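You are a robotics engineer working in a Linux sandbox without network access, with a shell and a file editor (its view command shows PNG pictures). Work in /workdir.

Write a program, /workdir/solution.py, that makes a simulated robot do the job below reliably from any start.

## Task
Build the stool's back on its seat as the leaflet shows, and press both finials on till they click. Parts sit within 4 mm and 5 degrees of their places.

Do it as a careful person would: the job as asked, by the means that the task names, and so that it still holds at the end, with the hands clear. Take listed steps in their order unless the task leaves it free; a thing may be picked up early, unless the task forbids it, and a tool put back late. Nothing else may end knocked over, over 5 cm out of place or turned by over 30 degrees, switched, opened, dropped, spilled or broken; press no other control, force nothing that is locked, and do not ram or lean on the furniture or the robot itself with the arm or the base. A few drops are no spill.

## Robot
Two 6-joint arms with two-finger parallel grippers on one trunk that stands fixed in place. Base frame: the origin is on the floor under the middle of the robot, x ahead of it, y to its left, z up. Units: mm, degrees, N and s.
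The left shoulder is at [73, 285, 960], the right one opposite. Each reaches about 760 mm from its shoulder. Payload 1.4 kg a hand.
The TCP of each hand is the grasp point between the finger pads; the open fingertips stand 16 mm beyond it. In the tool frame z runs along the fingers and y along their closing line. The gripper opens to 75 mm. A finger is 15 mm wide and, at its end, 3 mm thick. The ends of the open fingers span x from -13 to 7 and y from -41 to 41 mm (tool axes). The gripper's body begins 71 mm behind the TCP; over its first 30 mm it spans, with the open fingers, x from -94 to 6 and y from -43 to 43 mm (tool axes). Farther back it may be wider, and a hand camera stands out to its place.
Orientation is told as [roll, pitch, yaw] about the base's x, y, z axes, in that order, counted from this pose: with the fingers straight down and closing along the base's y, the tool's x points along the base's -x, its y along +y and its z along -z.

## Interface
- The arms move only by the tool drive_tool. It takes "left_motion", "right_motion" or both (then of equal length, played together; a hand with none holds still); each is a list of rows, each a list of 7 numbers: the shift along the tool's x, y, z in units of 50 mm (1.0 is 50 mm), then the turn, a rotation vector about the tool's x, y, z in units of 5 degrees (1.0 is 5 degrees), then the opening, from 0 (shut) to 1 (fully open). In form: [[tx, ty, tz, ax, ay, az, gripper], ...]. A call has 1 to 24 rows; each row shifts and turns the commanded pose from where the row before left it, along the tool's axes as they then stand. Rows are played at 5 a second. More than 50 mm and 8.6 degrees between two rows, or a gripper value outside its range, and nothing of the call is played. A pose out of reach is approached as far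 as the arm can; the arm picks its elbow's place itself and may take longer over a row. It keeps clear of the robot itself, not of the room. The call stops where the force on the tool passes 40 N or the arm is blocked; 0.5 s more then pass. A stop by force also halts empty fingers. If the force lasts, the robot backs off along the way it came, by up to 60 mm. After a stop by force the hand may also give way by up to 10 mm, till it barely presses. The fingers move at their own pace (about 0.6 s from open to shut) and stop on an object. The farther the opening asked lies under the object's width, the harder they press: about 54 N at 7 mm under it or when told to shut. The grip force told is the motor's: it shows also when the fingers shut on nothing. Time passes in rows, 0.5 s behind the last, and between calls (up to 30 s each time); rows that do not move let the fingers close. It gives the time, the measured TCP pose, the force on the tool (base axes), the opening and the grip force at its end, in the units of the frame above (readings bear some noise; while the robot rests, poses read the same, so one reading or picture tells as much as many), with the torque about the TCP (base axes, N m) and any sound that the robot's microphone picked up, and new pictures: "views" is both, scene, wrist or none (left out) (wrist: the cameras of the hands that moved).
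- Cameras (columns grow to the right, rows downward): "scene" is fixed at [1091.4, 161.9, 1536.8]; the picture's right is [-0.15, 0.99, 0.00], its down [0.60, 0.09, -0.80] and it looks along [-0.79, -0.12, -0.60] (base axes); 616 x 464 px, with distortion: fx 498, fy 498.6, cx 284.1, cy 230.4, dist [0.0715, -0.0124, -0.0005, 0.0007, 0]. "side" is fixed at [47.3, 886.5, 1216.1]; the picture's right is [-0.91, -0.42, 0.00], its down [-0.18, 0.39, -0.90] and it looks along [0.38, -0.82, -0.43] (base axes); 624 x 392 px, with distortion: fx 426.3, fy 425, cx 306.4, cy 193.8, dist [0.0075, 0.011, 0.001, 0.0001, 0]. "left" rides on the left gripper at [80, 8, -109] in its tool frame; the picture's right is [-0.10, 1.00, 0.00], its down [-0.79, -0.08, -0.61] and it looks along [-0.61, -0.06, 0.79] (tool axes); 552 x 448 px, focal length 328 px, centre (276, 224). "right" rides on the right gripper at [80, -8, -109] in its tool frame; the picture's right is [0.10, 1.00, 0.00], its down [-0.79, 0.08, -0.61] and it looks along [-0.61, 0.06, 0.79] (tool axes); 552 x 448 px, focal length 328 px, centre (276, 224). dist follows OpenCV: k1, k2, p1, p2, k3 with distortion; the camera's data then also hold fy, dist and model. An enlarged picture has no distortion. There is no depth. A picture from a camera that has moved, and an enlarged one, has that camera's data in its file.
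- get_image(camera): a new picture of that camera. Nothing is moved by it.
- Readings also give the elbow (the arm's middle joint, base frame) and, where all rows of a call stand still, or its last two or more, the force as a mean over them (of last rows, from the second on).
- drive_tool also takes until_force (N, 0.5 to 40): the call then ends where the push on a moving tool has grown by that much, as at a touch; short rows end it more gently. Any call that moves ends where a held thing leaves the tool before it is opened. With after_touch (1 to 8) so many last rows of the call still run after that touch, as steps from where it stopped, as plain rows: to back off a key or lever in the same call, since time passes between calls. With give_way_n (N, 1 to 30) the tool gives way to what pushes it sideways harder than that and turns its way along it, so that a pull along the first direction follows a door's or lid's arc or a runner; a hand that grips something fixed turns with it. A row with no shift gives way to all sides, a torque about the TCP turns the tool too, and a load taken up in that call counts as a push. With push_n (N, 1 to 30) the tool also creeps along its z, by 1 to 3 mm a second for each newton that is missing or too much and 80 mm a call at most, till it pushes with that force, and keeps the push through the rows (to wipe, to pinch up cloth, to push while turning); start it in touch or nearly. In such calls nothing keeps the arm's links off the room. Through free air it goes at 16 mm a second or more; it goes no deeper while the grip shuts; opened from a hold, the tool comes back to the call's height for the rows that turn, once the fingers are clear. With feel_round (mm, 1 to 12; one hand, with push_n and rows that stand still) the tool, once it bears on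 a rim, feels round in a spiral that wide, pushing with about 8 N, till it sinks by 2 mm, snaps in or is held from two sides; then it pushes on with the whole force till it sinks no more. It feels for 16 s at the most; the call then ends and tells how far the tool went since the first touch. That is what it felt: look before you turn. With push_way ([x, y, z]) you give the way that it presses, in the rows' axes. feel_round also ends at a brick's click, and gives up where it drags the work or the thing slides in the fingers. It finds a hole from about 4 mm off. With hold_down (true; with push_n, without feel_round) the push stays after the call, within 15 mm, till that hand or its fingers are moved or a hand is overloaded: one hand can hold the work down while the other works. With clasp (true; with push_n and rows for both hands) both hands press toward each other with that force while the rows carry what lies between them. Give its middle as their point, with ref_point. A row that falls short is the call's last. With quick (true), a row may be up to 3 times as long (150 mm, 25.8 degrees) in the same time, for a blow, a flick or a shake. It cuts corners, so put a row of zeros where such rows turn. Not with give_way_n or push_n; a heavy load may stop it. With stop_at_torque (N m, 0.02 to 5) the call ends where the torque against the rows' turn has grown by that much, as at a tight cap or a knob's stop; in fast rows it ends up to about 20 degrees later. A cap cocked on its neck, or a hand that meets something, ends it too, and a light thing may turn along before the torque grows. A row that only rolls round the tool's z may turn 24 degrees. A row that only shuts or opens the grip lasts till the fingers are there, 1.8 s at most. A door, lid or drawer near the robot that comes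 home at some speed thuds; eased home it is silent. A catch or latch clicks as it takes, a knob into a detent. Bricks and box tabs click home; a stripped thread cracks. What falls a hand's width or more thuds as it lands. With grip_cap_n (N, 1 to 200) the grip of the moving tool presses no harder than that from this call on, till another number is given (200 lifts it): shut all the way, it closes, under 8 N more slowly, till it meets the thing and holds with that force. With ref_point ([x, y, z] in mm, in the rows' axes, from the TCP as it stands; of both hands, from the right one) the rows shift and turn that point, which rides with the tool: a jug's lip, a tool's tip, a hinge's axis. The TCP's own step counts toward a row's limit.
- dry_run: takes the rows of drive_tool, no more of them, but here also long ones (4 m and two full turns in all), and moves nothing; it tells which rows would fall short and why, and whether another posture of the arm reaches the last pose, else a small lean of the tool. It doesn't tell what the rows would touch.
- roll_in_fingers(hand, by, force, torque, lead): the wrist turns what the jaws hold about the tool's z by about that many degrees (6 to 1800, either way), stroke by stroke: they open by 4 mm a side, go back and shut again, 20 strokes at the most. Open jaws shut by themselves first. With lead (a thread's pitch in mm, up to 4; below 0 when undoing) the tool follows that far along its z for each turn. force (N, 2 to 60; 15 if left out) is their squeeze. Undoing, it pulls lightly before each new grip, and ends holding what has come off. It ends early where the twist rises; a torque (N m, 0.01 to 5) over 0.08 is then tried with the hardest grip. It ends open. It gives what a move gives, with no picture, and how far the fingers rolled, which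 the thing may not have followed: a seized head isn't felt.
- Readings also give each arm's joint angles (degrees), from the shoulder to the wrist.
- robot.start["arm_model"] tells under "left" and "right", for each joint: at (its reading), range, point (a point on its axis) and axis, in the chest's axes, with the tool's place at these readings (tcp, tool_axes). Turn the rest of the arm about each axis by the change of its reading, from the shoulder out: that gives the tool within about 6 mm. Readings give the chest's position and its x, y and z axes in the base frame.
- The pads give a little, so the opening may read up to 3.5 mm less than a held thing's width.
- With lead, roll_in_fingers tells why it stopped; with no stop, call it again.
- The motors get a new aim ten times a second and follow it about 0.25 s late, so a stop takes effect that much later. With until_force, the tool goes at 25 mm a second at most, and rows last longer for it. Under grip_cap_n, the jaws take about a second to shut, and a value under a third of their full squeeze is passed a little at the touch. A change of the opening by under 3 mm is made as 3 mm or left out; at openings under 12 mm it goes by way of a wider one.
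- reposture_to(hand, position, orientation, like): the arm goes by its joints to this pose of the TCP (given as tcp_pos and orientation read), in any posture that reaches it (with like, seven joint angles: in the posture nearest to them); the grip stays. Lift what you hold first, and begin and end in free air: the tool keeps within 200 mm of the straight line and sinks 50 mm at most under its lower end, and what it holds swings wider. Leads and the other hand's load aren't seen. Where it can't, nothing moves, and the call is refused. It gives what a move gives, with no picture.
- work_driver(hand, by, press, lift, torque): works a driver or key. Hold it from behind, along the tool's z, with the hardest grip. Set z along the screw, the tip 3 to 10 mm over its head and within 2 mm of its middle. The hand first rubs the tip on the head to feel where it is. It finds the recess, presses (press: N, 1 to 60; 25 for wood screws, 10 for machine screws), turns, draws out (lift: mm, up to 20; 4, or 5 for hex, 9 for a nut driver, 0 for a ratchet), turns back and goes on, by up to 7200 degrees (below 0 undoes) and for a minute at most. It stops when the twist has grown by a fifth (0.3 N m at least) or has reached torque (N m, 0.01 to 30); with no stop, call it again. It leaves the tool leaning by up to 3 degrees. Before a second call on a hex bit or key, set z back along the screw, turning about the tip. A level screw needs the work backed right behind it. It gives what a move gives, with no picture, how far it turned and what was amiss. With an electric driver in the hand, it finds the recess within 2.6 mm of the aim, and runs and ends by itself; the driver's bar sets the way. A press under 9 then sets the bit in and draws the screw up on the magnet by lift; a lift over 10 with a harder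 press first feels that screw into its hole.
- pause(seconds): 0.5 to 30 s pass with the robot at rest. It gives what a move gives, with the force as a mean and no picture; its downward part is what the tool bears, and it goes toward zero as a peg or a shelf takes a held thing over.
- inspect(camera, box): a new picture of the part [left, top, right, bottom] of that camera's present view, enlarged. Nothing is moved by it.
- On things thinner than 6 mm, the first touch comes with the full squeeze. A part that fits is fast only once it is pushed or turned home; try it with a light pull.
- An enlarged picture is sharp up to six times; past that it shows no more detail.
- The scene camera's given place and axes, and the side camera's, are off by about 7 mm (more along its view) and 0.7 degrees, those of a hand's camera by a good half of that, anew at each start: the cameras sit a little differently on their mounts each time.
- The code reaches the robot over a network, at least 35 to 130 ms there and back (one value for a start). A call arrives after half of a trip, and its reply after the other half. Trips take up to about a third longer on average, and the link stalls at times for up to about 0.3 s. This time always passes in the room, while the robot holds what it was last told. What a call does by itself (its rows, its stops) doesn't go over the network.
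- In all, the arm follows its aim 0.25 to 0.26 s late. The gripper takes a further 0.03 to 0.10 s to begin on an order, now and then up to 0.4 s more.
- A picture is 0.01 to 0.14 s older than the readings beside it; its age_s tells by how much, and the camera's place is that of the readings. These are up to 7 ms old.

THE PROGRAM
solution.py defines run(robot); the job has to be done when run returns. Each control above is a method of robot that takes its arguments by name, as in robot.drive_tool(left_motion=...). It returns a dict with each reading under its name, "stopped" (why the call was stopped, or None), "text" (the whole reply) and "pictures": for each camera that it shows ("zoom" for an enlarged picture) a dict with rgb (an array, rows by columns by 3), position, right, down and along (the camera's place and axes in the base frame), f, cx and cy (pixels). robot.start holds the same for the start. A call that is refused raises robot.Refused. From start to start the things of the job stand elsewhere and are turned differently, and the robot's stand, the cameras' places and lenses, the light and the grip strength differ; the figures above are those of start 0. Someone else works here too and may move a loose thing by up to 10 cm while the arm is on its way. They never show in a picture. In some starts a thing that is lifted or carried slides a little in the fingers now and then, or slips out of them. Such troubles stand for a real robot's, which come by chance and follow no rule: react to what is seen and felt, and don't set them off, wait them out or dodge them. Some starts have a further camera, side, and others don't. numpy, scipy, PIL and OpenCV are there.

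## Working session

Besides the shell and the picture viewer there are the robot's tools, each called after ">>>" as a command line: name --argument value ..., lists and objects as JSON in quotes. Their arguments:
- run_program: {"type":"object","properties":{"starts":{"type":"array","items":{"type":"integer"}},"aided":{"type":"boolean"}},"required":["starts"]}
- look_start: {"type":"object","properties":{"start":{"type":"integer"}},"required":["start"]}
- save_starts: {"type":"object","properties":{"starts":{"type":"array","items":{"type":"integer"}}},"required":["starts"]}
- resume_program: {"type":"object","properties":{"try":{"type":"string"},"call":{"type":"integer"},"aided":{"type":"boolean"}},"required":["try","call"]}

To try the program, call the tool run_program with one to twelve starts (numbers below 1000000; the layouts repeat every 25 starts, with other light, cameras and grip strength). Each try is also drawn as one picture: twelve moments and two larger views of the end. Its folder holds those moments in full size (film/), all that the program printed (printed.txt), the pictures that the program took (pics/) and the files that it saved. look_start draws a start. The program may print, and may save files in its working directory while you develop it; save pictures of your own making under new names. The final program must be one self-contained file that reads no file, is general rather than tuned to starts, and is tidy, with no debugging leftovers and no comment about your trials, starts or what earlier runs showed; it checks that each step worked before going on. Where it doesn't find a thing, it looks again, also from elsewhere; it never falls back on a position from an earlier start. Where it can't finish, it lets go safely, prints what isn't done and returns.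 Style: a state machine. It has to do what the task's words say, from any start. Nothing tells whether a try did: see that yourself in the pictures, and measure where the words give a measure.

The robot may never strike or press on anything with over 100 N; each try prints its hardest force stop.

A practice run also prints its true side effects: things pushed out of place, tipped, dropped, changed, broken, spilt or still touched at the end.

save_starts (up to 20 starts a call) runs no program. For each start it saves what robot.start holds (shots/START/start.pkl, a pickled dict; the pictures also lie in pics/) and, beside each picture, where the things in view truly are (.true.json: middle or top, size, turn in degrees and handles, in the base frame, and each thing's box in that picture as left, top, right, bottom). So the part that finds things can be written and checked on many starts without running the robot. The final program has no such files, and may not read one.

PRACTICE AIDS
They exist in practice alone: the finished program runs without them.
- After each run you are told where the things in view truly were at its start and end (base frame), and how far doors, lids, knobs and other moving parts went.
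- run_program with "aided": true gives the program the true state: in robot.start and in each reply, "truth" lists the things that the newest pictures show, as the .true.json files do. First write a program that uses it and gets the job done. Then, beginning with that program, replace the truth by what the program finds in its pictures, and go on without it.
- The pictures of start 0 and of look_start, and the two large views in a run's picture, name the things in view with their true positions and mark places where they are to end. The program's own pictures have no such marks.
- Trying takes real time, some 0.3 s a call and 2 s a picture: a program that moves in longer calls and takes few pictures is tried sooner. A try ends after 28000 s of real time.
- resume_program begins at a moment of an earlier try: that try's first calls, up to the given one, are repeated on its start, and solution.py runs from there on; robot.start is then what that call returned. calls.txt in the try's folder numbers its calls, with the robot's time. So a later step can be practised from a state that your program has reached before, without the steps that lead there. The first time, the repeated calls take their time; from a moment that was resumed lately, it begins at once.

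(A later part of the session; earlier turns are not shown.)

```bash
cd /workdir; cat src/f_job.py
```

```text
# ----------------------------------------------------------------------------------- state machine

SEARCH_SPOTS = [(x, y) for x in (-100, 70, 230) for y in (-450, -220, 0, 330) if x < 200 or y < 100]
SEARCH_TURNS = (0, 35, -35, 15)
SEARCH_ROUND = len(SEARCH_SPOTS) + 1
ASIDE = (0, 20, -20)  # after a setback, the next look is from another side
AWKWARD = 60.0        # the cost of a move that leaves no room for error
CLICK = "snap"


class Job:
    """Each state is a method that returns the next state; a Trouble leads to recover."""

    def __init__(self, robot):
        self.bench = Bench(robot)
        self.space, self.planner = self.bench.space, Planner(self.bench.space)
        self.views, self.loose, self.placed = [], [], {}
        self.piece_count, self.rack_places, self.early = 0, [], []
        self.piece = self.move = self.in_hand = self.target = None
        self.lost_at, self.searches = ARC_MIDDLE, Counter()
        self.setbacks, self.anchor = 0, self.find_seat  # the anchor is the state at which work begins anew

    def run(self, state):
        while state is not None:
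            try:
                state = state()
            except (Trouble, self.bench.robot.Refused) as trouble:
                print(trouble)
                self.setbacks += 1
                state = self.recover if self.setbacks < 12 else self.give_up

    # ---- what is known

    @property
    def open_goals(self):
        """The goals that may be worked on now: the next one, or both finials."""
        goals = [goal for goal in GOALS if goal not in self.placed]
        return goals if goals and goals[0].part is FINIAL else goals[:1]

    @property
    def missing(self):
        """The kind of part to search for, if any: one that is needed now, or that was not searched for yet."""
        known = Counter(piece.part for piece in self.loose)
        for part, count in Counter(goal.part for goal in GOALS if goal not in self.placed).items():
            needed = part is self.open_goals[0].part and not known[part]
            if known[part] < count and (needed or self.searches[part] < SEARCH_ROUND):
                return part
        return None

    def note(self, piece, pose):
        piece.pose, piece.surveyed = pose, False
        self.space.things[piece.name] = moved_balls(pose, piece.part.balls)

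    def add(self, part, pose):
        self.piece_count += 1
        piece = Piece(f"{part.name} no. {self.piece_count}", part, pose)
        self.loose.append(piece)
        self.note(piece, pose)
        return piece

    def forget(self, piece):
        self.loose.remove(piece)
        self.space.things.pop(piece.name, None)
        if not piece.guessed:
            self.lost_at, self.searches[piece.part] = at(piece.pose, piece.part.middle), 0

    def book(self, piece, goal):
        self.space.things.pop(piece.name, None)
        piece.name = goal.name
        self.note(piece, goal.pose)
        self.loose.remove(piece)
        self.placed[goal], self.setbacks = piece, 0

    def is_new(self, part, pose, ignore=None):
        """Whether no known piece is in this place."""
        others = [balls for name, balls in self.space.things.items() if name != ignore]
        return np.median(ball_distance(apply(pose, part.balls[:, :3]), others)) > 4

    def find_new(self, part, views, low, high, ignore=None):
        """Poses between two corners in which the views show such a part that is not known yet, with their quality."""
        found = find_lying(part, views, low, high)
        if part in (SPINDLE, POST):  # in one view alone, a standing peg may look like a lying one
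            found = [settle(part, views, pose, 10) for pose, _ in found] if len(views) > 1 else found
            found += [settle(part, views, pose, 10) for pose in self.rack_places + [goal.pose for goal in PEG_GOALS]
                      if (low < place(pose)[:2]).all() and (place(pose)[:2] < high).all()
                      and self.is_new(part, pose, ignore) and share_shown(part, views[0], pose) > 0.5]
        return [pair for pair in found if self.is_new(part, pair[0], ignore)]

    def is_far(self, piece):
        """Whether the piece lies at the limit of reach, and may still be drawn nearer."""
        reach = min(norm((at(piece.pose, piece.part.middle) - arm.foot)[:2]) for arm in self.bench.arms)
        return piece.part.turned and lean(piece.pose) > 35 and reach > 660 and piece.draws < 4 + 2 * self.setbacks

    # ---- states: getting to know the bench

    def find_seat(self):
        self.views, self.anchor = [self.bench.find_seat()], self.learn
        return self.learn

    def learn(self):
        for arm in self.bench.arms:
            if not arm.learnt:
                self.bench.park(self.bench.other(arm))
                self.views += self.bench.learn_arm(arm)
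        self.anchor = self.survey
        return self.survey

    def survey(self):
        for part, pose in self.bench.survey(self.views):
            peg = self.add(part, pose)
            peg.fresh = peg.surveyed = True
            self.rack_places.append(pose)
        for part, count, views in ((RAIL, 1, self.views[-7:]), (FINIAL, 2, self.views)):
            for pose, _ in find_lying(part, views, *WORK_AREA):
                if count and self.is_new(part, pose):
                    self.add(part, pose)
                    count -= 1
        del self.space.boxes["unseen left"], self.space.boxes["unseen right"]
        self.views, self.anchor = [], self.choose
        self.early = [piece for piece in self.loose if piece.part is FINIAL and self.planner.gets_shut_in(piece)]
        return self.choose

    def choose(self):
        """Picks the next piece and its move."""
        if not self.open_goals:
            return self.finish
        if self.missing:
            return self.search
        self.early = [piece for piece in self.early if piece in self.loose]
        goals = FINIAL_GOALS if self.early else self.open_goals
        pieces = self.early[:1] or [piece for piece in self.loose if piece.part is goals[0].part]
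        pieces = [piece for piece in pieces if not piece.racked][:1] or pieces
        fresh = [piece for piece in pieces if piece.fresh]
        if not fresh:
            self.piece = pieces[0]
            return self.look
        if goals[0].part is not FINIAL and goals[0].holds(fresh[0].pose):
            self.book(fresh[0], goals[0])
            return self.choose
        self.move = self.planner.plan(fresh, goals)
        if (self.move is None or self.move.cost > AWKWARD) and self.is_far(fresh[0]):
            self.piece = fresh[0]
            return self.draw_near
        if self.move is None:
            self.early = []
            for piece in pieces:
                piece.fresh = False
            self.loose.append(self.loose.pop(self.loose.index(pieces[0])))
            raise Trouble(f"no way was found to move a {goals[0].part.name}")
        self.piece = self.move.piece
        return self.take

    def look(self):
        """Looks closely at a loose piece, which may have been moved."""
        piece, part = self.piece, self.piece.part
        middle, points = at(piece.pose, part.middle), apply(piece.pose, part.balls[:, :3] + 6 * UP)
        elevation, distance, turn = {FINIAL: (58, 250, 30), RAIL: (58, 420, 20)}.get(part, (52, 330, 25))
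        turns = np.add([-turn, turn], ASIDE[self.setbacks % 3])
        views = [self.bench.look_down(middle, turn, elevation, distance, see=points, ignore=[piece.name])
                 for turn in turns]
        views = [view for view in views if view]
        pose, quality = settle(part, views, piece.pose) if views else (piece.pose, 0)
        if views and quality < CERTAIN:
            others = self.find_new(part, views, middle[:2] - 170, middle[:2] + 170, piece.name)
            pose, quality = max([(pose, quality)] + others, key=lambda pair: pair[1])
        if quality < SURE:
            self.forget(piece)
            if piece.guessed:
                return self.choose
            raise Trouble(f"the {part.name} is not where it was")
        piece.fresh, piece.guessed = norm(at(pose, part.middle) - middle) < 45, False
        self.note(piece, pose)
        return self.choose

    def search(self):
        """Looks over the bench for a missing piece, place by place, and from another side each time."""
        part = self.missing
        rounds, number = divmod(self.searches[part], SEARCH_ROUND)
        if rounds == len(SEARCH_TURNS):
            print(f"a {part.name} was not found")
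            return self.give_up
        self.searches[part] += 1
        spots = [self.lost_at[:2]] + sorted(SEARCH_SPOTS, key=lambda spot: norm(spot - self.lost_at[:2]))
        view = self.bench.look_down(np.r_[spots[number], TABLE], SEARCH_TURNS[rounds], 62, 430)
        found = self.find_new(part, [view], *WORK_AREA) if view else []
        found = [pair for pair in found if pair[1] > (SURE + CERTAIN) / 2]
        if not found:
            return self.choose
        self.piece = self.add(part, max(found, key=lambda pair: pair[1])[0])
        self.piece.guessed = True
        return self.look

    # ---- the piece in the hand

    def hold(self, in_hand):
        self.in_hand, arm, part = in_hand, self.move.arm, self.piece.part
        arm.load = np.zeros((0, 4)) if in_hand is None else moved_balls(in_hand, part.balls)
        arm.weight = 0.0 if in_hand is None else part.weight

    @property
    def held_pose(self):
        return self.move.arm.pose_at(self.move.arm.joints) @ self.in_hand

    @property
    def height(self):
        """How far the held piece is above its target."""
        return (at(self.held_pose, self.piece.part.middle) - at(self.target, self.piece.part.middle))[2]

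    def hand_for(self, rise):
        """The hand's pose that holds the piece at this height over its target."""
        return frame(rise * UP) @ self.target @ inverse(self.in_hand)

    def carry(self, poses, rise):
        """Takes the held piece to rise above the first of these poses at which the hand can put it down."""
        arm = self.move.arm
        for pose in poses:
            cost, hand = self.planner.rate(arm, self.piece, [pose], inverse(self.in_hand)[None], rise)
            if np.isfinite(cost[0, 0]):
                self.target = hand[0, 0] @ self.in_hand
                return self.bench.travel(arm, self.hand_for(rise))
        raise Trouble(f"the {self.piece.part.name} cannot be put there as it is held")

    def stops(self):
        """Poses in which to put the held piece down: as planned, as it rests best, and tilted as it is held."""
        part = self.piece.part
        as_held = frame(axes=self.held_pose[:3, :3]) @ frame(-part.middle)
        balls = moved_balls(as_held, part.balls)
        poses = [] if self.move.stop is None else [self.move.stop]
        for lying in (part.lying, frame((balls[:, 3] - balls[:, 2]).max() * UP) @ as_held):
            stops, costs = self.planner.stops(self.piece, lying)
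            poses += list(stops[np.argsort(costs)])
        return poses

    def measure(self, doubt):
        """Finds how the held piece sits in the hand; it may have slid."""
        arm, part = self.move.arm, self.piece.part
        if arm.empty:
            raise Trouble(f"the {part.name} has slipped out")
        views, about = self.both_views(self.held_pose), frame(place(arm.pose)) @ spun(bearing(arm.pose[:3, 1]) - 90)
        spread = np.array([1.5, 1.2, 1.5, 0.5, 3 if part is FINIAL else 1, 0 if part.turned else 0.6])
        pose, quality = fit(part.leading, views, self.held_pose, spread * [doubt, 1, doubt, 1.5, doubt, 1.5], about)
        if quality < (SURE + CERTAIN) / 2 or doubt > 1:
            slid = fit(part.leading, views, self.held_pose, spread * [6, 1.5, 6, 3, 8, 3], about, 28)
            pose, quality = slid if slid[1] > quality + 0.03 else (pose, quality)
        if quality < (SURE if part is FINIAL else PLAIN):
            raise Trouble(f"the held {part.name} is not seen")
        self.hold(inverse(arm.pose_at(arm.joints)) @ pose)
        joints = arm.solve(self.hand_for(0))
        if room(joints) < 2 or self.space.clearance(arm, joints, ignore=["left", "right"], laden=False) < -2:
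            self.move.failures += 2
            raise Trouble(f"the {part.name} has turned in the fingers")

    def let_go(self):
        arm, piece = self.move.arm, self.piece
        arm.grip(piece.part.width + SPARE)
        self.hold(None)
        self.note(piece, self.target)
        arm.back_off()

    def last_look(self):
        """Where the hand's camera sees the piece; pegs in the rack are first placed by all of them together."""
        piece, part, pose = self.piece, self.piece.part, self.piece.pose
        group = [each for each in self.loose if each.surveyed] if piece.surveyed else [piece]
        view = self.bench.picture(self.move.arm, ignore=[each.name for each in group])
        spread = {FINIAL: [5, 5, 1.5, 0, 0, 0], RAIL: [5, 5, 1.5, 0.4, 0.4, 1.5]}.get(part, [5, 5, 1.5, 0.5, 0.5, 2.5])
        if piece.racked:
            about = frame(at(pose, part.middle)) @ spun(bearing(place(pose) - place(view.camera)))
            pose = fit(joined(group), [view], np.eye(4), [2.5, 6, 2.5, 0.3, 0.3, 0.4], about)[0] @ pose
            spread = [0.8, 0.8, 0.3, 0.4, 0.4, 0]
        pose, quality = fit(part, [view], pose, spread)
        if quality < (PLAIN if piece.racked else SURE):
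            raise Trouble(f"the {part.name} is not seen in front of the hand")
        return pose

    def post_observer(self):
        """Sets the other hand's camera where it sees the piece meet its mate from the side."""
        arm, goal = self.move.arm, self.move.goal
        observer, marks = self.bench.other(arm), apply(goal.pose, goal.marks) + goal.entry * UP
        middle, observer.opening = marks.mean(0), FULL_OPENING
        behind = bearing(place(arm.pose @ arm.lens()) - middle)
        azimuth = min(behind + 75, behind - 75, key=lambda side: abs(wrap(side - bearing(observer.foot - middle))))
        azimuth += ASIDE[self.move.failures % 3]
        see = (marks[:, None] + np.outer([1, 8, 20, 35], UP)).reshape(-1, 3)
        wishes = [(middle + 40 * heading(0), bearing(observer.foot - middle), 28, 430)] if goal is RAIL_GOAL else []
        wishes += [(middle + 25 * UP, azimuth, 22, 290), (middle + 25 * UP, bearing(observer.foot - middle), 30, 330)]
        ahead = arm.solve(np.array([self.hand_for(0), self.hand_for(0) @ frame([0, 0, -BACK_OFF])]))
        arm.ahead = ahead[room(ahead) > 0]
        try:
            if not any(self.bench.go_look(observer, *wish, above=13, see=see) for wish in wishes):
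                raise Trouble("the other camera finds no place to watch from")
        finally:
            arm.ahead = ahead[:0]

    def both_views(self, pose):
        """Views of the piece near this pose by both hands, each tied to what the piece is to meet."""
        arm, piece, goal, ties = self.move.arm, self.piece, self.move.goal, self.move.ties
        marks, balls = apply(goal.pose, goal.marks) + goal.entry * UP, moved_balls(pose, piece.part.balls)
        around = np.vstack([marks - (60 if goal.mates else 20) * UP, balls[:, :3]])
        views = [self.bench.picture(arm, ignore=[piece.name]),
                 self.bench.picture(self.bench.other(arm), around, ignore=[piece.name])]
        if goal.mates:
            for view in views:
                tie_to_mates(view, goal.mates, frame(marks.mean(0)), balls)
            return views
        for view in views:
            if ties:
                view.jitter, view.correction = ties[view.arm]
            else:
                register(view, [each.hole for each in PEG_GOALS if each not in self.placed], least=1)
            if self.in_hand is not None:
                tie_to_hole(view, goal.hole)
        if not ties:  # the hole may not be in the hand's own view yet
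            tie_in_height(*views, piece.part.leading, pose)
        ties.update({view.arm: (view.jitter, view.correction) for view in views})
        return views

    # ---- states: moving a piece

    def draw_near(self):
        """Rolls a far piece toward the robot under the flat of the shut fingers, which reach farther than a grasp."""
        piece, middle = self.piece, at(self.piece.pose, self.piece.part.middle)
        arm = self.bench.nearest_first(middle)[0]
        out = unit((middle - arm.foot) * [1, 1, 0])
        arm.opening, piece.fresh, piece.draws = 0, False, piece.draws + 1
        for beyond, tilt, roll in product((30, 22, 14, 6), (62, 56, 68), (90, -90)):
            spots = middle + np.outer([beyond, -12], out) + np.outer([5, 1], UP)
            start, end = hand_pose(spots, bearing(out), tilt) @ spun(roll) @ frame([5, 0, 0])
            way = arm.line(start, end)
            if room(way).min() > 12 and self.space.clearance(arm, way, 0, [piece.name, "left", "right"]).min() > 3:
                self.bench.travel(arm, frame(LIFT * UP) @ start)
                arm.approach(frame(22 * UP) @ start, 12 * UP, 3, slack=0.7)
                arm.glide_to(start, 5)
                arm.glide_to(end, 5)
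                arm.rise(LIFT)
                return self.choose
        raise Trouble(f"the {piece.part.name} is out of reach")

    def take(self):
        piece, part, arm, hand = self.piece, self.piece.part, self.move.arm, self.move.hand
        arm.opening, piece.fresh = part.width + SPARE, False
        arm.shunned.append(hand)
        self.bench.travel(arm, hand @ frame([0, 0, -BACK_OFF]))
        hand = self.last_look() @ inverse(piece.pose) @ hand
        arm.glide_to(hand @ frame([0, 0, -12]), 16)
        arm.approach(hand, -12 * hand[:3, 2], 1.8, slack=0 if part is FINIAL else 0.7)
        if norm(place(arm.pose) - place(hand)) > (4.5 if part is FINIAL else 9):
            raise Trouble(f"the hand does not get to the {part.name}")
        arm.relax()
        for force, least, most in part.closings:
            arm.grip(0, force)
            if not least < arm.width < most:
                raise Trouble(f"the {part.name} was not gripped")
        off = inverse(arm.pose_at(arm.joints)) @ hand
        self.hold(frame(place(off) * [1, 0, 1], turn_of(off) * [0, 1, 0]) @ inverse(self.move.grasp))
        del self.space.things[piece.name], arm.shunned[-1]
        for _ in range(4):
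            arm.rise(LIFT)
            if self.space.gap(moved_balls(self.held_pose, part.balls)) > 5:
                break
        return self.line_up if self.move.stop is None else self.set_down

    def set_down(self):
        """Puts the piece down at a stop, to take it anew."""
        arm, piece = self.move.arm, self.piece
        self.carry(self.stops(), 30)
        for rise in (4, 1, -2):
            arm.glide_to(self.hand_for(rise), 6, grip_cap_n=6 if piece.part.turned else FULL_GRIP)
            if self.height > rise + 1.5:
                break
        arm.shift(0.5 * UP, 4)  # a strained arm would spring aside when the fingers open
        self.let_go()
        self.early = [other for other in self.early if other is not piece]
        self.loose.insert(0, self.loose.pop(self.loose.index(piece)))
        return self.choose

    def line_up(self):
        """Brings the piece over its place and lines it up with both cameras."""
        arm, goal = self.move.arm, self.move.goal
        self.carry([goal.pose], goal.entry + 25)
        self.post_observer()
        self.move.ties.clear()
        self.measure(2.5)
        for attempt in range(8):
            marks = apply(self.in_hand, goal.marks)
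            arm.approach(self.hand_for(goal.entry + 6), 18 * UP, 0.75 * goal.tolerance, marks, slack=0.7)
            if self.height > goal.entry + 15:
                break
            self.measure(1)
            misses = apply(self.held_pose, goal.marks) - apply(goal.pose, goal.marks)
            if (norm(misses[:, :2]).max() < goal.tolerance * (1 + attempt / 5) and self.height > goal.entry
                    and lean(self.held_pose) < (6 if goal.part is FINIAL else 2)):
                return self.lower
        raise Trouble(f"the {goal.name} cannot be lined up")

    def lower(self):
        """Lowers the piece into its place; the hand stays high or goes aside if it has missed."""
        arm, goal = self.move.arm, self.move.goal
        for _ in range(2):
            arm.sink(self.hand_for(0), 1.5, grip_cap_n=goal.part.light_grip)
            depth, aside = goal.entry - self.height, norm((place(arm.pose) - place(self.hand_for(0)))[:2])
            if depth > max(0.35 * goal.entry, goal.entry - 14) and aside < 0.45 * depth:
                return self.press if goal.part is FINIAL else self.check
            if depth < 0.4 * goal.entry:
                break
            arm.glide_to(self.hand_for(self.height), 4)  # it has caught half-way
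        arm.grip(0)
        arm.glide_to(self.hand_for(goal.entry + 25), 6)
        raise Trouble(f"the {goal.name} does not go in")

    def press(self):
        """Pushes the finial down, harder and harder, till it clicks."""
        arm = self.move.arm
        rest, arm.heard = arm.joints, ""
        with suppress(Trouble):
            for force in range(10, 35, 4):
                if CLICK not in arm.heard:
                    arm.lean_on(rest, force)
        with suppress(Trouble):
            arm.lean_on(rest, 0)
        if CLICK not in arm.heard:
            raise Trouble("the finial does not click")
        self.book(self.piece, self.move.goal)
        self.let_go()
        return self.choose

    def check(self):
        """Lets go and makes sure that the piece sits in its place."""
        piece, goal = self.piece, self.move.goal
        self.let_go()
        spread = [1.5, 1.5, 5, 1.5, 1.5, 0 if piece.part.turned else 0.7]
        about = frame(at(goal.pose, goal.marks.mean(0)))
        pose, quality = fit(piece.part, self.both_views(self.target), self.target, spread, about)
        if quality < PLAIN or not goal.holds(pose):
            self.note(piece, pose)
            raise Trouble(f"the {goal.name} does not sit right")
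        self.book(piece, goal)
        return self.choose

    # ---- states: setbacks and the end

    def recover(self):
        """Brings the hands into free air.

        A held piece gets two more tries, then it is put down; a lost one is searched for.
        """
        reply = self.bench.robot.pause(seconds=1.0)
        for arm in self.bench.arms:
            arm.read(reply)
            arm.relax()
        if self.in_hand is not None and self.move.arm.empty:
            self.piece.pose = self.held_pose
            self.forget(self.piece)
            self.hold(None)
        if self.in_hand is not None:
            self.move.failures += 1
            self.move.arm.grip(0)
            if self.space.clearance(self.move.arm, self.move.arm.joints) < 15:
                with suppress(Trouble):
                    self.move.arm.rise(LIFT)
            return self.line_up if self.move.stop is None and self.move.failures < 3 else self.set_down
        for arm in self.bench.arms:
            if self.space.clearance(arm, arm.joints) < 15 or arm.opening == 0:
                arm.grip(max(arm.opening, min(arm.width + SPARE, FULL_OPENING)))
                with suppress(Trouble):
                    arm.back_off()
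        return self.anchor

    def give_up(self):
        print("not done:", ", ".join(goal.name for goal in GOALS if goal not in self.placed))
        if self.in_hand is not None:
            with suppress(Trouble, self.bench.robot.Refused):
                self.set_down()
        if self.in_hand is not None:
            self.target = self.held_pose
            with suppress(Trouble, self.bench.robot.Refused):
                balls = moved_balls(self.target, self.piece.part.balls)
                self.move.arm.shift((self.space.ground(balls[:, :3]) + balls[:, 3] - balls[:, 2]).max() * UP, 6)
            with suppress(Trouble, self.bench.robot.Refused):
                self.let_go()
        return self.finish

    def finish(self):
        for arm in self.bench.arms:
            with suppress(Trouble, self.bench.robot.Refused):
                self.bench.park(arm)
        return None


def run(robot):
    job = Job(robot)
    job.run(job.find_seat)
```

```bash
cd /workdir; cat src/c_parts.py
```

```text
# ------------------------------------------------------------------------------------------- parts

class Part:
    """A kind of part. Its shape is points on its edges, each with the normals of the two faces that meet there."""

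    def __init__(self, name, tint, edges, balls):
        self.name, self.tint, self.edges, self.balls = name, tint, np.array(edges, float), np.array(balls, float)
        self.middle = self.balls[:, :3].mean(0)
        self.turned, self.width, self.weight = False, 0.0, 0.0
        self.leading = self                   # the piece of its shape by which it is lined up
        self.light_grip = FULL_GRIP           # the grip in which it is lowered into place
        self.closings = []                    # grips to take it with, one after the other, and the openings to expect
        self.lying = np.eye(4)                # its pose when it lies on a top with its middle over the origin
        self.probes = np.zeros((0, 7))        # centre, radius and direction of slices, for a quick search
        self.grasps = np.zeros((0, 4, 4))     # tool poses in the part's frame
        self.grasp_costs, self.last_grasp_costs = np.zeros(0), np.zeros(0)

    def outline(self, eye):
        """The edge points on the outline as seen from eye (in the part's frame), and their outward normals."""
        points, *faces = np.moveaxis(self.edges, 1, 0)
        first, second = ((normals * (eye - points)).sum(1) for normals in faces)
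        normals = faces[0] * abs(second)[:, None] + faces[1] * abs(first)[:, None]
        points, normals = points[first * second < 0], unit(normals[first * second < 0])
        if self is FINIAL:  # its collar may be in line with its ball
            free = norm(np.cross(self.middle - points, unit(eye - points))) > 13.8
            points, normals = points[free], normals[free]
        return points, normals

    def tint_at(self, pose):
        """A peg that lies shines, as a finial does."""
        return "glossy" if self.turned and lean(pose) > 35 else self.tint

    def lay(self, pitch, height):
        turned = frame(turn=[0, pitch, 0])
        self.lying = frame(-at(turned, self.middle) * [1, 1, 0] + height * UP) @ turned

    def allow(self, grasps, costs, last_costs):
        """Keeps the grasps in which the part is clear of the palm and the camera."""
        body = moved_balls(grasps, hand_balls(self.width)[2 * len(FINGER_SHAPE):])
        clear = (ball_distance(body[..., :3], [self.balls]) - body[..., 3]).min(-1) > 0
        self.grasps, self.grasp_costs, self.last_grasp_costs = grasps[clear], costs[clear], last_costs[clear]

    def twins(self, pose, rolls=(0,)):
        """The poses that look the same as this one and are worth trying for a grasp."""
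        if not self.turned:
            return pose[None]
        if not 35 < lean(pose) < 145:
            return pose @ spun(np.arange(0, 360, 7.5))
        return pose @ spun(bearing(pose[2, :3]) + np.add.outer([0, 180], rolls).ravel())


def combinations(*choices):
    return [grid.ravel() for grid in np.meshgrid(*choices)]


def turned_part(name, profile, spacing):
    """A part turned on a lathe, from its heights and radii; the origin is the middle of its lower end."""
    profile = np.array(profile, float)
    corners = np.vstack([[0, 0], profile, [profile[-1, 0], 0]])
    faces = unit(np.diff(corners, axis=0)) * [1, -1]

    def normal(face, angle):
        return face[0] * heading(angle) + face[1] * UP

    edges = []
    for start, end, face in zip(corners[:-1], corners[1:], faces):
        count = round(norm(end - start) / spacing) * (face[0] > 0.3)
        for height, radius in start + np.outer((np.arange(count) + 0.5) / max(count, 1), end - start):
            edges += [(radius * heading(a) + height * UP, normal(face, a - 5), normal(face, a + 5))
                      for a in np.arange(0, 360, 10)]
    for (height, radius), below, above in zip(profile, faces[:-1], faces[1:]):
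        if below[0] * above[1] > below[1] * above[0]:
            edges += [(radius * heading(a) + height * UP, normal(below, a), normal(above, a))
                      for a in np.linspace(0, 360, int(2 * np.pi * radius / 1.5), endpoint=False)]
    widest = profile[:, 1].max()
    heights = np.linspace(profile[0, 1], profile[-1, 0] - profile[-1, 1], int(profile[-1, 0] / widest) + 1)
    balls = [[0, 0, height, np.interp(height + np.array([-4, 0, 4]), *profile.T).max()] for height in heights]
    part = Part(name, "pale", edges, balls)
    part.turned = True
    return part


def make_peg(name, profile, width, belly, tilt):
    """It is set in with the fingers at its belly, raised by tilt or more, so that its top clears the palm."""
    part = turned_part(name, profile, 4.5)
    part.leading = Part(name, part.tint, part.edges[part.edges[:, 0, 2] < belly + 18], part.balls)
    part.width, part.light_grip, part.closings = width, 4, [(FULL_GRIP, width - 5.5, width + 3)]
    part.lay(90, width / 2)
    part.probes = np.array([np.r_[ball, way * UP] for ball in part.balls[::2] for way in (1, -1)])
    heights, depths, tilts = combinations([belly, belly + 30], [0, 9], np.r_[-86:87:4, 96:140:10, -136:-90:10])
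    costs = (heights > belly) * 3.0 + depths / 4 + (abs(tilts) > 90) * 2.0
    part.allow(hand_pose(np.outer(heights, UP), 0, tilts) @ frame(np.outer(-depths, UP)), costs,
               np.where((tilts >= tilt) & (tilts < 80) & (heights == belly), ((tilts - tilt - 4) / 7) ** 2, np.inf))
    return part


def make_finial():
    ball = [(22 - 15 * np.cos(angle), 15 * np.sin(angle)) for angle in np.radians(np.arange(40, 175, 12))]
    part = turned_part("finial", [(0, 11), (4, 11), (8, 8.5)] + ball, 3.0)
    part.tint = "glossy"
    part.width, part.middle, part.balls = 30.0, 22 * UP, np.array([[0, 0, 22, 15], [0, 0, 7, 10.0]])
    part.closings = [(8, 27.6, 41), (FULL_GRIP, 26, 41)]  # caught off its middle, a hard grip would shoot it away
    part.lay(79, 10.8)
    part.probes = np.array([np.r_[part.balls[0], way] for way in np.vstack([heading(np.arange(0, 360, 45)), UP, -UP])])
    across, last = np.arange(-180, 180, 5), np.arange(0, 41, 5)
    styles = np.array([(tilt, 4) for tilt in (-34, -24, -10, 5, 20, 35, 45, 48, 51)]
                      + [(51, 7), (43, 9), (46, 9), (49, 9), (44, 12), (46, 12)])
    yaws, numbers = combinations(np.arange(0, 360, 12), range(len(styles)))
    tilts, depths = styles[numbers].T
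    askew = inverse(part.lying) @ hand_pose(15 * UP, yaws, tilts) @ frame(np.outer(-depths, UP))
    part.allow(np.vstack([hand_pose(part.middle, 0, np.r_[last, across]) @ frame(-4 * UP), askew]),
               np.r_[0 * last, 0 * across, depths / 2 + 8 * np.sin(np.radians(yaws)) ** 2],
               np.r_[((last - 10) / 12) ** 2, np.full(len(across) + len(yaws), np.inf)])
    return part


def make_rail(inner=117.0, outer=147.0, span=75.0, height=32.0):
    """The origin is the middle of its arc, level with its underside."""
    edges, levels = [], np.arange(2, height, 4)
    for radius, out in ((inner, -1), (outer, 1)):
        for a in np.linspace(-span, span, 51):
            edges += [(radius * heading(a) + z * UP, out * heading(a), up * UP) for z, up in ((0, -1), (height, 1))]
            edges += [(radius * heading(a) + z * UP, out * heading(a - 1.5), out * heading(a + 1.5))
                      for z in levels if out > 0]
    for a in (-span, span):
        end = heading(a + np.sign(a) * 90)
        edges += [(radius * heading(a) + z * UP, end, up * UP)
                  for radius in np.arange(inner + 2, outer, 3) for z, up in ((0, -1), (height, 1))]
        edges += [(radius * heading(a) + z * UP, end, out * heading(a))
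                  for radius, out in ((inner, -1), (outer, 1)) for z in np.arange(1.5, height, 3)]
    angles = np.linspace(6 - span, span - 6, 19)
    part = Part("rail", "brown", edges, np.c_[132 * heading(angles) + height / 2 * UP, np.full(19, 18.0)])
    part.width, part.middle, part.weight = outer - inner, np.array([88.6, 0, height / 2]), 2.0
    part.closings = [(FULL_GRIP, part.width - 5.5, part.width + 3)]
    part.lay(0, 0)
    ends = [np.r_[ball[:3], 16, way * unit(ball[:3] * [1, 1, 0])] for ball in part.balls[[0, -1]] for way in (1, -1)]
    sides = [np.r_[ball[:3], 20, heading(a + way)] for ball, a in zip(part.balls, angles) for way in (90, -90)]
    part.probes = np.array(2 * ends + sides + 2 * ends)
    angles, ways, tilts = combinations(np.arange(-50, 51, 5), [90, -90], np.arange(-20, 46, 5))
    part.allow(hand_pose(132 * heading(angles) + 20 * UP, angles + ways, tilts), (angles / 25) ** 2,
               (tilts / 40) ** 2 + (15 - tilts).clip(0))  # it is lined up best with the fingers raised
    return part


def joined(pieces):
    """Pegs in their places, as one shape."""
    edges = [each.part.edges @ each.pose[:3, :3].T + np.outer([1, 0, 0], place(each.pose)) for each in pieces]
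    balls = [moved_balls(each.pose, each.part.balls) for each in pieces]
    return Part("group", "pale", np.vstack(edges), np.vstack(balls))


SPINDLE = make_peg("spindle", [(0, 6), (24, 6), (52, 8.5), (68, 8.5), (144, 5), (158, 5), (164, 2.75)], 17, 64, 50)
POST = make_peg("post", [(0, 8), (20, 8), (20, 12), (36, 12), (42.5, 9.5), (59, 12), (88, 12), (134, 9.5), (142, 13),
                         (150, 13), (150, 8), (180, 8), (183, 6.5), (183, 5), (191, 5), (194, 3.5)], 24, 68, 59)
FINIAL, RAIL = make_finial(), make_rail()
PIN = turned_part("pin", [(0, 8), (3, 6.5), (3, 5), (11, 5), (14, 3.5)], 1.0)  # what the rail leaves free of a post
WORK_AREA = np.array([[-230.0, -610], [350, 600]])
RACK_TOP, RACK_FLOOR, RACK_RIM = -3.0, -23.0, 25.0
PLAIN, SURE, CERTAIN = 0.35, 0.55, 0.8  # shares of its outline at which a part counts as seen


def edge_scores(view, part, poses, points, normals, reach):
    """How well the picture shows an edge of this part at each point, for each pose; and where it is too dark."""
    local = (inverse(view.camera) @ poses).astype(np.float32)
    spots = apply(local, points.astype(np.float32))
    turned = normals.astype(np.float32) @ local[:, :3, :3].transpose(0, 2, 1)
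    tangents = spots[..., :2] / np.maximum(spots[..., 2:], 1)
    pixels, outward = tangents * view.focal + view.centre, unit(turned[..., :2] - tangents * turned[..., 2:])
    deep, inner, outer, far = (view.sample(view.layer(part.tint_at(poses[0])), pixels + way * outward)
                               for way in (-reach - 1.5, -reach, reach, reach + 1.5))
    step = np.log((inner[..., :3] + 12) / (outer[..., :3] + 12))
    mean = step.mean(-1, keepdims=True)
    contrast = np.sqrt(0.3 * mean[..., 0] ** 2 + 1.5 * ((step - mean) ** 2).sum(-1))
    fading = np.clip((deep[..., 3] - far[..., 3]) / 0.3, -1, 1)
    scores = np.minimum(deep[..., 3] / 0.3, 1) * (0.7 * contrast / (contrast + 0.15) + 0.3 * fading)
    dark = (deep[..., 0] < 45) & (deep[..., 3] < 0.15)
    return np.where(dark, 0.25, scores), dark


def fit(part, views, pose, spread, about=None, rounds=20):
    """The pose near this one whose outline the views show best, and the share of the outline that they show.

    spread is the doubt in shift and turn along the axes of the frame about.
    """
    about = frame(at(pose, part.middle)) if about is None else about
    spread = np.array(spread, float)

    def posed(changes):
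        return about @ frame(changes[:, :3] * spread[:3], changes[:, 3:] * spread[3:]) @ inverse(about) @ pose

    def outlines(best):
        for view in views:
            points, normals = part.outline(place(inverse(best) @ view.camera))
            shown = view.shows(apply(best, points))
            if shown.sum() > 5:
                yield view, points[shown], normals[shown]

    def ranked(changes, shown, reach):
        poses, worth = posed(changes), -0.25 * (changes ** 2).sum(1)
        for view, points, normals in shown:
            worth += edge_scores(view, part, poses, points, normals, reach)[0].sum(1)
        return changes[np.argsort(-worth)]

    trials = np.vstack([np.zeros(6), 1.2 * CHANCE.normal(size=(60 * rounds, 6))]) * (spread > 0)
    lines = (np.eye(6)[spread > 0, None] * np.linspace(-1, 1, 17)[:, None] ** 3).reshape(-1, 6) * 2
    for number, reach in enumerate(np.geomspace(3.5, 1.0, rounds)):
        if number % 4 == 0:
            shown = list(outlines(posed(trials[:1])[0]))
        elite = ranked(trials, shown, reach)[:max(12, 40 - 2 * number)]
        a, b, c = elite[CHANCE.integers(len(elite), size=(3, 110))]
        noise = CHANCE.normal(size=a.shape) * (CHANCE.random(a.shape) < 0.35) * 0.6 * 0.85 ** number * (spread > 0)
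        trials = np.vstack([elite, a + CHANCE.uniform(0, 0.9, (len(a), 1)) * (b - c) + noise]
                           + [elite[0] + lines] * (number % 3 == 1))
    best = posed(trials[:4].mean(0)[None])
    results = [edge_scores(view, part, best, points, normals, 1.5) for view, points, normals in outlines(best[0])]
    good = sum((scores > 0.38).sum() for scores, _ in results)
    return best[0], good / (sum((1 - 0.7 * dark).sum() for _, dark in results) + 5)


def tie_to_mates(view, mates, about, screen):
    """Corrects a view by the shapes that stand in place, one after the other; the balls screen hide some of them."""
    view.screens.append(screen + [0, 0, 0, 3])
    for mate, spread in mates:
        found, quality = fit(mate, [view], np.eye(4), spread, about)
        if quality > PLAIN:
            view.correction = inverse(found) @ view.correction
    view.screens.pop()


def tie_in_height(view, better, part, pose):
    """Corrects a view so that it shows a part at the same height as a better one does."""
    spread = [2.5, 2.5, 5, 1.5, 1.5, 0]
    (own, own_quality), (true, quality) = (fit(part, [each], pose, spread) for each in (view, better))
    rise = (place(true) - place(own)) * UP
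    if min(own_quality, quality) > SURE and norm(rise) < 8:
        view.correction = frame(rise) @ view.correction


def peaks(image, least, apart):
    """The local maxima of an image that reach least, highest first."""
    tops = np.argwhere((image >= least) & (image == cv2.dilate(image, np.ones((apart, apart)))))
    return [tuple(top) for top in tops[np.argsort(-image[tuple(tops.T)])]]


def find_pegs(views, low, high):
    """The spindles and posts that stand in the rack between two corners, as part and pose."""
    columns = []
    for height in np.arange(12, 130, 13):
        plans = [view.plan(view.layer("pale"), low, high, height, 2.0) for view in views]
        pale = [np.where(plan[..., 0] < 40, 0.5, np.minimum(plan[..., 3] / 0.6, 1)) for plan, _ in plans]
        columns.append(np.prod(np.array(pale) + 0.05, 0) ** (1.5 / len(views)))
    standing, points = cv2.GaussianBlur(np.mean(columns, 0).astype(np.float32), (0, 0), 1.5), plans[0][1]
    feet = [frame(np.r_[points[spot][:2], RACK_FLOOR]) for spot in peaks(standing, 0.5, 19)[:14]]
    pegs = []
    for part, count, least in ((POST, 2, SURE), (SPINDLE, 6, PLAIN)):
        fits = [fit(part, views, foot, [3, 3, 1, 0.8, 0.8, 0], rounds=10) for foot in feet]
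        best = [k for k in np.argsort([-quality for _, quality in fits])[:count] if fits[k][1] > least]
        pegs += [(part, frame(np.r_[at(fits[k][0], part.middle)[:2], RACK_FLOOR])) for k in best]
        feet = [foot for k, foot in enumerate(feet) if k not in best]
    return pegs


def find_rack(views):
    """Two corners of the largest red thing on the table."""
    votes = []
    for view in views:
        (red, points), (pale, _) = (view.plan(view.layer(tint), *WORK_AREA, -9.0, 3.0) for tint in ("red", "pale"))
        hidden = (red[..., 3] < 0.5) & ((red[..., 0] < 75) | (pale[..., 3] > 0.5))
        votes.append(np.where(hidden, 0, 2 * red[..., 3] - 1))
    red = cv2.GaussianBlur(np.sum(votes, 0).astype(np.float32), (0, 0), 1.0) > 0.4
    red = cv2.morphologyEx(red.astype(np.uint8), cv2.MORPH_OPEN, np.ones((3, 3)))
    stats = cv2.connectedComponentsWithStats(red)[2]
    left, top, columns, rows, _ = max(stats[1:], key=lambda row: row[4], default=np.zeros(5))
    if min(columns, rows) < 30:
        raise Trouble("the rack was not found")
    return points[top, left, :2], points[top + rows - 1, left + columns - 1, :2]


def share_shown(part, view, pose):
    if not view.frames(at(pose, part.middle)[None])[0]:
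        return 0.0
    return view.shows(apply(pose, part.outline(place(inverse(pose) @ view.camera))[0][::3])).mean()


def likely_poses(part, view, low, high):
    """Poses in which the part might lie on a top between two corners, and how well their slices match the view."""
    step = 8.0 if part is RAIL else 4.0
    x, y = combinations(np.arange(low[0], high[0], step), np.arange(low[1], high[1], step))
    spots = np.c_[x, y, 0 * x]
    spots[:, 2] = view.space.ground(spots)
    turns = spun(np.arange(0, 360, 360 if part is FINIAL else 8)) @ part.lying
    eye, (red, _, _, likeness) = place(view.camera), cv2.split(view.layer(part.tint_at(part.lying)))
    if part.turned:
        likeness *= np.clip(4 * (red / (cv2.blur(red, (61, 61)) + 1) - 0.7), 0, 1)
    for ball in [ball for name, balls in view.space.things.items() if name not in view.ignore for ball in balls]:
        if view.frames(ball[None, :3])[0]:
            radius = (ball[3] + 5) * view.focal / norm(ball[:3] - eye) + 2
            cv2.circle(likeness, view.pixels(ball[None, :3])[0].astype(int).tolist(), int(radius), 0, -1)
    core = apply(turns, part.probes[[len(part.probes) // 2], :3])[:, 0]
    likely = np.nonzero(view.sample(likeness, view.pixels(spots + core[:, None])) > 0.3)
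    poses, scores = frame(spots[likely[1]]) @ turns[likely[0]], []
    for some in np.array_split(poses, len(poses) // 2000 + 1):
        centres = apply(some, part.probes[:, :3])
        across = unit(np.cross(part.probes[:, 4:] @ some[:, :3, :3].transpose(0, 2, 1), centres - eye))
        inner, outer = (view.sample(likeness, view.pixels(centres + across * reach[:, None]))
                        for reach in (0.5 * part.probes[:, 3], part.probes[:, 3] + 5))
        scores.append(np.minimum(inner - outer, 0.5).mean(1))
    scores = np.concatenate(scores)
    poses, scores = poses[scores > 0.05], scores[scores > 0.05]
    free = view.space.gap(moved_balls(poses, part.balls), view.ignore) > -8
    return poses[free], scores[free]


def find_lying(part, views, low, high):
    """Poses in which the views agree that this part lies on a top, with their quality, the best first."""
    tables = [likely_poses(part, view, low, high) for view in views]
    middles = [at(poses, part.middle) for poses, _ in tables]
    guesses = []
    for (poses, scores), own in zip(tables, middles):
        left = scores.copy()
        for _ in range(5):
            if left.max(initial=0) < 0.15:
                break
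            pose, middle = poses[left.argmax()], own[left.argmax()]
            left[norm(own - middle) < 25] = 0
            opinions = [(others[norm(theirs - middle) < 14].max(initial=0), norm(place(view.camera) - middle), view)
                        for view, (_, others), theirs in zip(views, tables, middles)
                        if share_shown(part, view, pose) > 0.7]
            if opinions:
                support = sum(score for score, _, _ in opinions) / (len(opinions) + 0.3)
                guesses.append((support, pose, max(opinions, key=lambda opinion: opinion[0] - opinion[1] / 2000)[2]))
    found = []
    for support, pose, view in sorted(guesses, key=lambda guess: -guess[0]):
        apart = all(norm(at(pose, part.middle) - at(other, part.middle)) > 25 for other, _ in found)
        if support > 0.12 and len(found) < 4 and apart:
            found.append(settle(part, [view], pose, rounds=10))
    return sorted((pair for pair in found if pair[1] > SURE), key=lambda pair: -pair[1])


def settle(part, views, pose, rounds=20):
    """Fits a part that rests near this pose. It has no quality off the bench, mostly hidden or inside another thing."""
    pose, quality = fit_resting(part, views, pose, rounds)
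    middle, balls, view = at(pose, part.middle)[:2], moved_balls(pose, part.balls), views[0]
    others = [thing for name, thing in view.space.things.items() if name not in view.ignore and part.turned]
    return pose, quality * ((WORK_AREA[0] < middle).all() and (middle < WORK_AREA[1]).all()
                            and max(share_shown(part, view, pose) for view in views) > 0.5
                            and (ball_distance(balls[:, :3], others) - balls[:, 3]).min() > -7)


def fit_resting(part, views, pose, rounds):
    """A peg may lie either way round; with two views, a peg or the rail may also lean on something."""
    middle, leaning = at(pose, part.middle), len(views) > 1
    about = frame(middle) @ spun(bearing(pose[:3, 2]))
    if part is FINIAL:
        return fit_finial(views, pose, rounds)
    if part is RAIL:
        level, quality = fit(part, views, pose, [6, 6, 1, 0.3, 0.3, 7], frame(place(pose)), rounds + 4)
        if quality > 0.88 or not leaning:
            return level, quality
        tilted = fit(part, views, level, [8, 8, 12, 8, 8, 5], rounds=rounds + 12)
        return tilted if tilted[1] > quality + 0.05 else (level, quality)
    if lean(pose) < 35:
        return fit_standing(part, views, pose, rounds)
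    spread = [8, 4, 2 + 6 * leaning, 0, 1.5 + 5 * leaning, 5]
    trials = [fit(part, views, about @ spun(yaw) @ inverse(about) @ pose, spread, about, rounds) for yaw in (0, 180)]
    return max(trials, key=lambda trial: trial[1])


def fit_standing(peg, views, pose, rounds):
    """Seen from above, a peg shines. The views may disagree by some millimetres, so each one judges by itself."""
    shape = Part(peg.name, "glossy", peg.edges, peg.balls)
    pose = fit(shape, views, pose, [3, 3, 2, 1, 1, 0], rounds=rounds)[0]
    views = [view for view in views if share_shown(peg, view, pose) > 0.4] or views
    return pose, np.mean([fit(shape, [view], pose, [2, 2, 1, 0.3, 0.3, 0], rounds=10)[1] for view in views])


POSTURES = np.concatenate([spun(np.linspace(0, 360, int(30 * np.sin(np.radians(tilt))) + 1, endpoint=False))
                           @ frame(turn=[0, tilt, 0]) for tilt in np.r_[0, np.linspace(79, 180, 8)]])


def match_postures(view, middle):
    """How well the view shows a finial in each of the POSTURES near middle, and where its ball then is."""
    cut = Cutout(view, middle, 28, 16, 1.0)
    shown = view.shows(cut.points[::3, ::3].reshape(-1, 3)).reshape(len(cut.points[::3]), -1).astype(np.float32)
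    telling = cv2.resize(shown, cut.red.shape) * np.clip((cut.red - 30) / 25, 0, 1)
    wood, light = np.clip((cut.likeness - 0.58) / 0.2, -1, 1) * telling - 0.15, np.log(cut.red + 12)

    def shape(pose, *rings):
        return cut.shape((np.vstack(rings) - FINIAL.middle) @ pose[:3, :3].T)

    def mean_light(pose, *rings):
        mask = shape(pose, *rings)
        return under(mask / mask.sum(), light)

    ball, scores, middles = np.clip(15.3 - np.hypot(*np.mgrid[-28:29, -28:29]), 0, 1), [], []
    for pose in POSTURES:
        match = under(np.maximum(ball, shape(pose, ring(0, 10.5), ring(4, 10.5), ring(11, 8.5))), wood)
        facing = pose[:3, 2] @ cut.axes[:, 2] - 0.2
        if facing > 0:  # then its bore shows, darker than all sides of its underside
            arcs = np.add.outer([0, 90, 180, 270], [-25, 0, 25])
            sides = [mean_light(pose, ring(0, 7, arc), ring(0, 9, arc)) for arc in arcs]
            match += 80 * facing * np.clip((np.min(sides, 0) - mean_light(pose, ring(0, 3.5))) / 0.2 - 0.5, -1, 1)
        scores.append(match.max())
        middles.append(middle + cut.shifts.reshape(-1, 3)[match.argmax()])
    return np.array(scores), np.array(middles)


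def fit_finial(views, pose, rounds):
    """A finial stands or lies, and may rarely rest on its ball; it may have rolled since it had this pose."""
    middle, tilts = at(pose, FINIAL.middle), lean(POSTURES)
    views = [view for view in views if share_shown(FINIAL, view, pose) > 0.6] or views
    matches = [match_postures(view, middle) for view in views]
    best = np.argmax(sum(scores for scores, _ in matches) - 25 * (tilts > 80))
    height = middle[2] + 7 * (int(tilts[best] < 35) - int(lean(pose) < 35))
    fits = []
    for view, (_, middles) in zip(views, matches):
        sight = middles[best] - place(view.camera)
        spot = middles[best] + sight * (height - middles[best, 2]) / sight[2]
        guess = frame(spot) @ POSTURES[best] @ frame(-FINIAL.middle)
        fits.append(fit(FINIAL, [view], guess, [1.2, 1.2, 0, 0, 0, 3], rounds=rounds))
    return max(fits, key=lambda pair: pair[1])[0], np.mean([quality for _, quality in fits])
```

```bash
cd /workdir; cp -r src src_039; cat tools/kin.py | head -120; cat tools/b.sh; grep -n "class Cutout" -A40 src/b_see.py
```

```text
"""kin.py [layouts]: runs the job's planning and routing on a kinematic stand-in with perfect perception"""
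import sys,pickle,io,contextlib,time; sys.path.insert(0,'/workdir/tools')
from rp import *; from lay import layout
import glob
def simulate(s,flip=(0,0),moved=None,verbose=False,only=None):
    g=build(*sorted(glob.glob('/workdir/src/[a-y]_*.py'))); globals().update({k:v for k,v in g.items() if k!='run'})
    start=pickle.load(open(f'/workdir/shots/{s}/start.pkl','rb'))
    class Fake:
        class Refused(Exception): pass
        def __init__(r): r.start=start; r.P={n:read_pose(start,n) for n in('left','right')}; r.w={'left':75,'right':75}; r.t=0
        def reply(r):
            d={'stopped':None,'text':'','heard':'snap'}
            for n in r.P:
                d[n+'_tcp_pos']=place(r.P[n]); d[n+'_orientation']=Rotation.from_matrix(r.P[n][:3,:3]*[-1,1,-1]).as_euler('xyz',degrees=True); d[n+'_width']=r.w[n]; d[n+'_joint angles']=[0]*7; d[n+'_force']=[0,0,0]
            return d
        def drive_tool(r,left_motion=None,right_motion=None,**o):
            n='left' if left_motion else 'right'
            for w in left_motion or right_motion:
                assert norm(np.array(w[:3]))<=1 and norm(np.array(w[3:6]))<=1.72,w
                r.P[n]=r.P[n]@frame(np.array(w[:3])*50,np.array(w[3:6])*5); r.t+=.2
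            r.w[n]=w[6]*75 or job.piece.part.width; r.t+=.6
            return r.reply()
        def pause(r,seconds): r.t+=seconds; return r.reply()
    R=Fake(); job=Job(R); T=layout(s); o=np.array([t['centre'] for t in T if 'seat' in t['name']][0])+[-7.5,0,14]
    for a in job.bench.arms: a.error[:]=0; a.error[SHIFT]=SHOULDERS[a.name]-o
    Arm.drag=lambda s,w:0*w; Arm.bend=lambda s,j,f:np.zeros(6)
    class V:
        def __init__(v,arm): v.arm=arm; v.screens=[]; v.correction=np.eye(4); v.jitter=0
    Bench.picture=lambda b,arm,around=None,ignore=():V(arm)
    g['fit']=lambda part,views,pose,*a,**k:(pose,1.); g['settle']=lambda part,views,pose,*a,**k:(pose,1.); g['register']=g['tie_to_hole']=g['tie_to_mates']=g['tie_in_height']=lambda *a,**k:[]
    job.space.boxes=dict(FIXTURES); job.space.boxes['rack']=box([-43,-416,TABLE],[148,-224,-3])
    k=0
    for x,y in [(122.5,-390),(122.5,-250),(-17.5,-250),(122.5,-320),(52.5,-390),(-17.5,-320),(52.5,-250),(52.5,-320)]: job.add(POST if x>100 and y!=-320 else SPINDLE,frame([x,y,RACK_FLOOR])).fresh=True
    for t in T:
        c=np.array(t['centre'])-o
        if 'rail' in t['name']:
            P=spun(t['yaw']+90); job.add(RAIL,frame([c[0],c[1],TABLE])@P@RAIL.lying)
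        elif 'finial' in t['name']:
            if moved is not None: c[:2]=moved[k]
            job.add(FINIAL,frame([c[0],c[1],TABLE])@spun(t['yaw']+180*flip[k])@frame([3.4,0,0])@FINIAL.lying); k+=1
    for a in job.bench.arms: a.sweep(np.array([PARKED]))
    job.anchor=job.choose; job.early=[p for p in job.loose if p.part is FINIAL and job.planner.gets_shut_in(p)]
    if only:
        for goal in GOALS:
            if goal.part.name not in only and not (goal.part is FINIAL) : job.book([p for p in job.loose if p.part is goal.part][0],goal)
        job.early=[]
    log=[]; take=Job.take
    def traced(j):
        m=j.move; log.append('%s%s%.0f%s'%(m.arm.name[0],m.piece.part.name[0].upper(),m.cost,'' if m.stop is None else '*'))
        if verbose: print(m.arm.name,m.piece.name,at(m.piece.pose,m.piece.part.middle).round(),'cost %.0f tilt %d head %d'%(m.cost,(180-lean(m.hand))*(1 if m.hand[2,0]<0 else -1),bearing(m.hand[:3,1])-90),m.goal.name if m.stop is None else (at(m.stop,m.piece.part.middle).round(),round(lean(m.stop))))
        return take(j)
    Job.draw_near=lambda j:(print("DRAW"),setattr(j.piece,"draws",9),j.choose)[2]
    Job.search=lambda j:print('SEARCH')
    Job.take=traced; out=io.StringIO(); t0=time.time()
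    with contextlib.redirect_stdout(sys.stdout if verbose else out): job.run(job.choose)
    print(s,flip,'placed',len(job.placed),' '.join(log),'t %.0f cpu %.0f'%(R.t,time.time()-t0),dict(Counter(out.getvalue().strip().split('\n'))) if out.getvalue() else '',flush=True)
    return job,g
if __name__=='__main__':
    for s in [int(a) for a in sys.argv[1:] if a.isdigit()] or range(25): simulate(s,(s%2,s//2%2) if 'flip' not in sys.argv else (1-s%2,1-s//2%2),verbose='v' in sys.argv,only=['finial'] if 'fin' in sys.argv else ['rail'] if 'rail' in sys.argv else None)
cd /workdir; cat src/[a-y]_*.py src/dbg.py "$@" > solution.py; python -m py_compile solution.py
115:class Cutout:
116-    """A square of a view round a point, across the line of sight, in which shapes are matched.
117-
118-    The shapes are up to half steps wide to each side, and are shifted by up to reach steps.
119-    """
120-
121-    def __init__(self, view, middle, half, reach, step):
122-        self.middle, self.half, self.step = middle, half, step
123-        self.axes, self.distance = eye_pose(place(view.camera), middle, 0, 0)[:3, :3], norm(middle - place(view.camera))
124-        grid = np.stack(np.meshgrid(*[np.arange(-half - reach, half + reach + 1)] * 2), -1)
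125-        self.points = middle + step * grid @ self.axes[:, :2].T
126-        self.shifts = self.points[half:-half, half:-half] - middle
127-        self.red, _, _, self.likeness = cv2.split(view.sample(view.layer("glossy"), view.pixels(self.points)))
128-
129-    def shape(self, *offsets):
130-        """The filled outline of points that lie at these offsets from the middle."""
131-        rim = np.vstack(offsets) @ self.axes
132-        rim = rim[:, :2] / (1 + rim[:, 2:] / self.distance) / self.step + self.half
133-        blank = np.zeros((2 * self.half + 1,) * 2, np.uint8)
134-        hull = cv2.convexHull((16 * rim).astype(np.int32))
135-        return cv2.fillConvexPoly(blank, hull, 255, cv2.LINE_AA, 4) / np.float32(255)
136-
137-
138-def under(mask, image):
139-    """The sum of the image under the mask, for each shift of the mask."""
140-    return cv2.matchTemplate(image.astype(np.float32), mask.astype(np.float32), cv2.TM_CCORR)
141-
142-
143-# ------------------------------------------------------------------------------------- calibration
144-
145-class Sighting:
146-    """The holes that one view showed; it outlives the picture."""
147-
148-    def __init__(self, view):
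149-        self.joints, self.play = view.joints, view.play
150-        self.holes, self.seen = np.arange(8), np.zeros((8, 2))
151-        self.noise = 0.25 / view.focal + 0.12 / norm(HOLES - place(view.camera))
152-
153-    def linear(self, arm):
154-        """The holes' predicted rays, their slopes by the arm's errors, and their own scatter."""
155-        errors = arm.error + np.vstack([np.zeros(len(arm.error)), 0.01 * np.eye(len(arm.error))])
```

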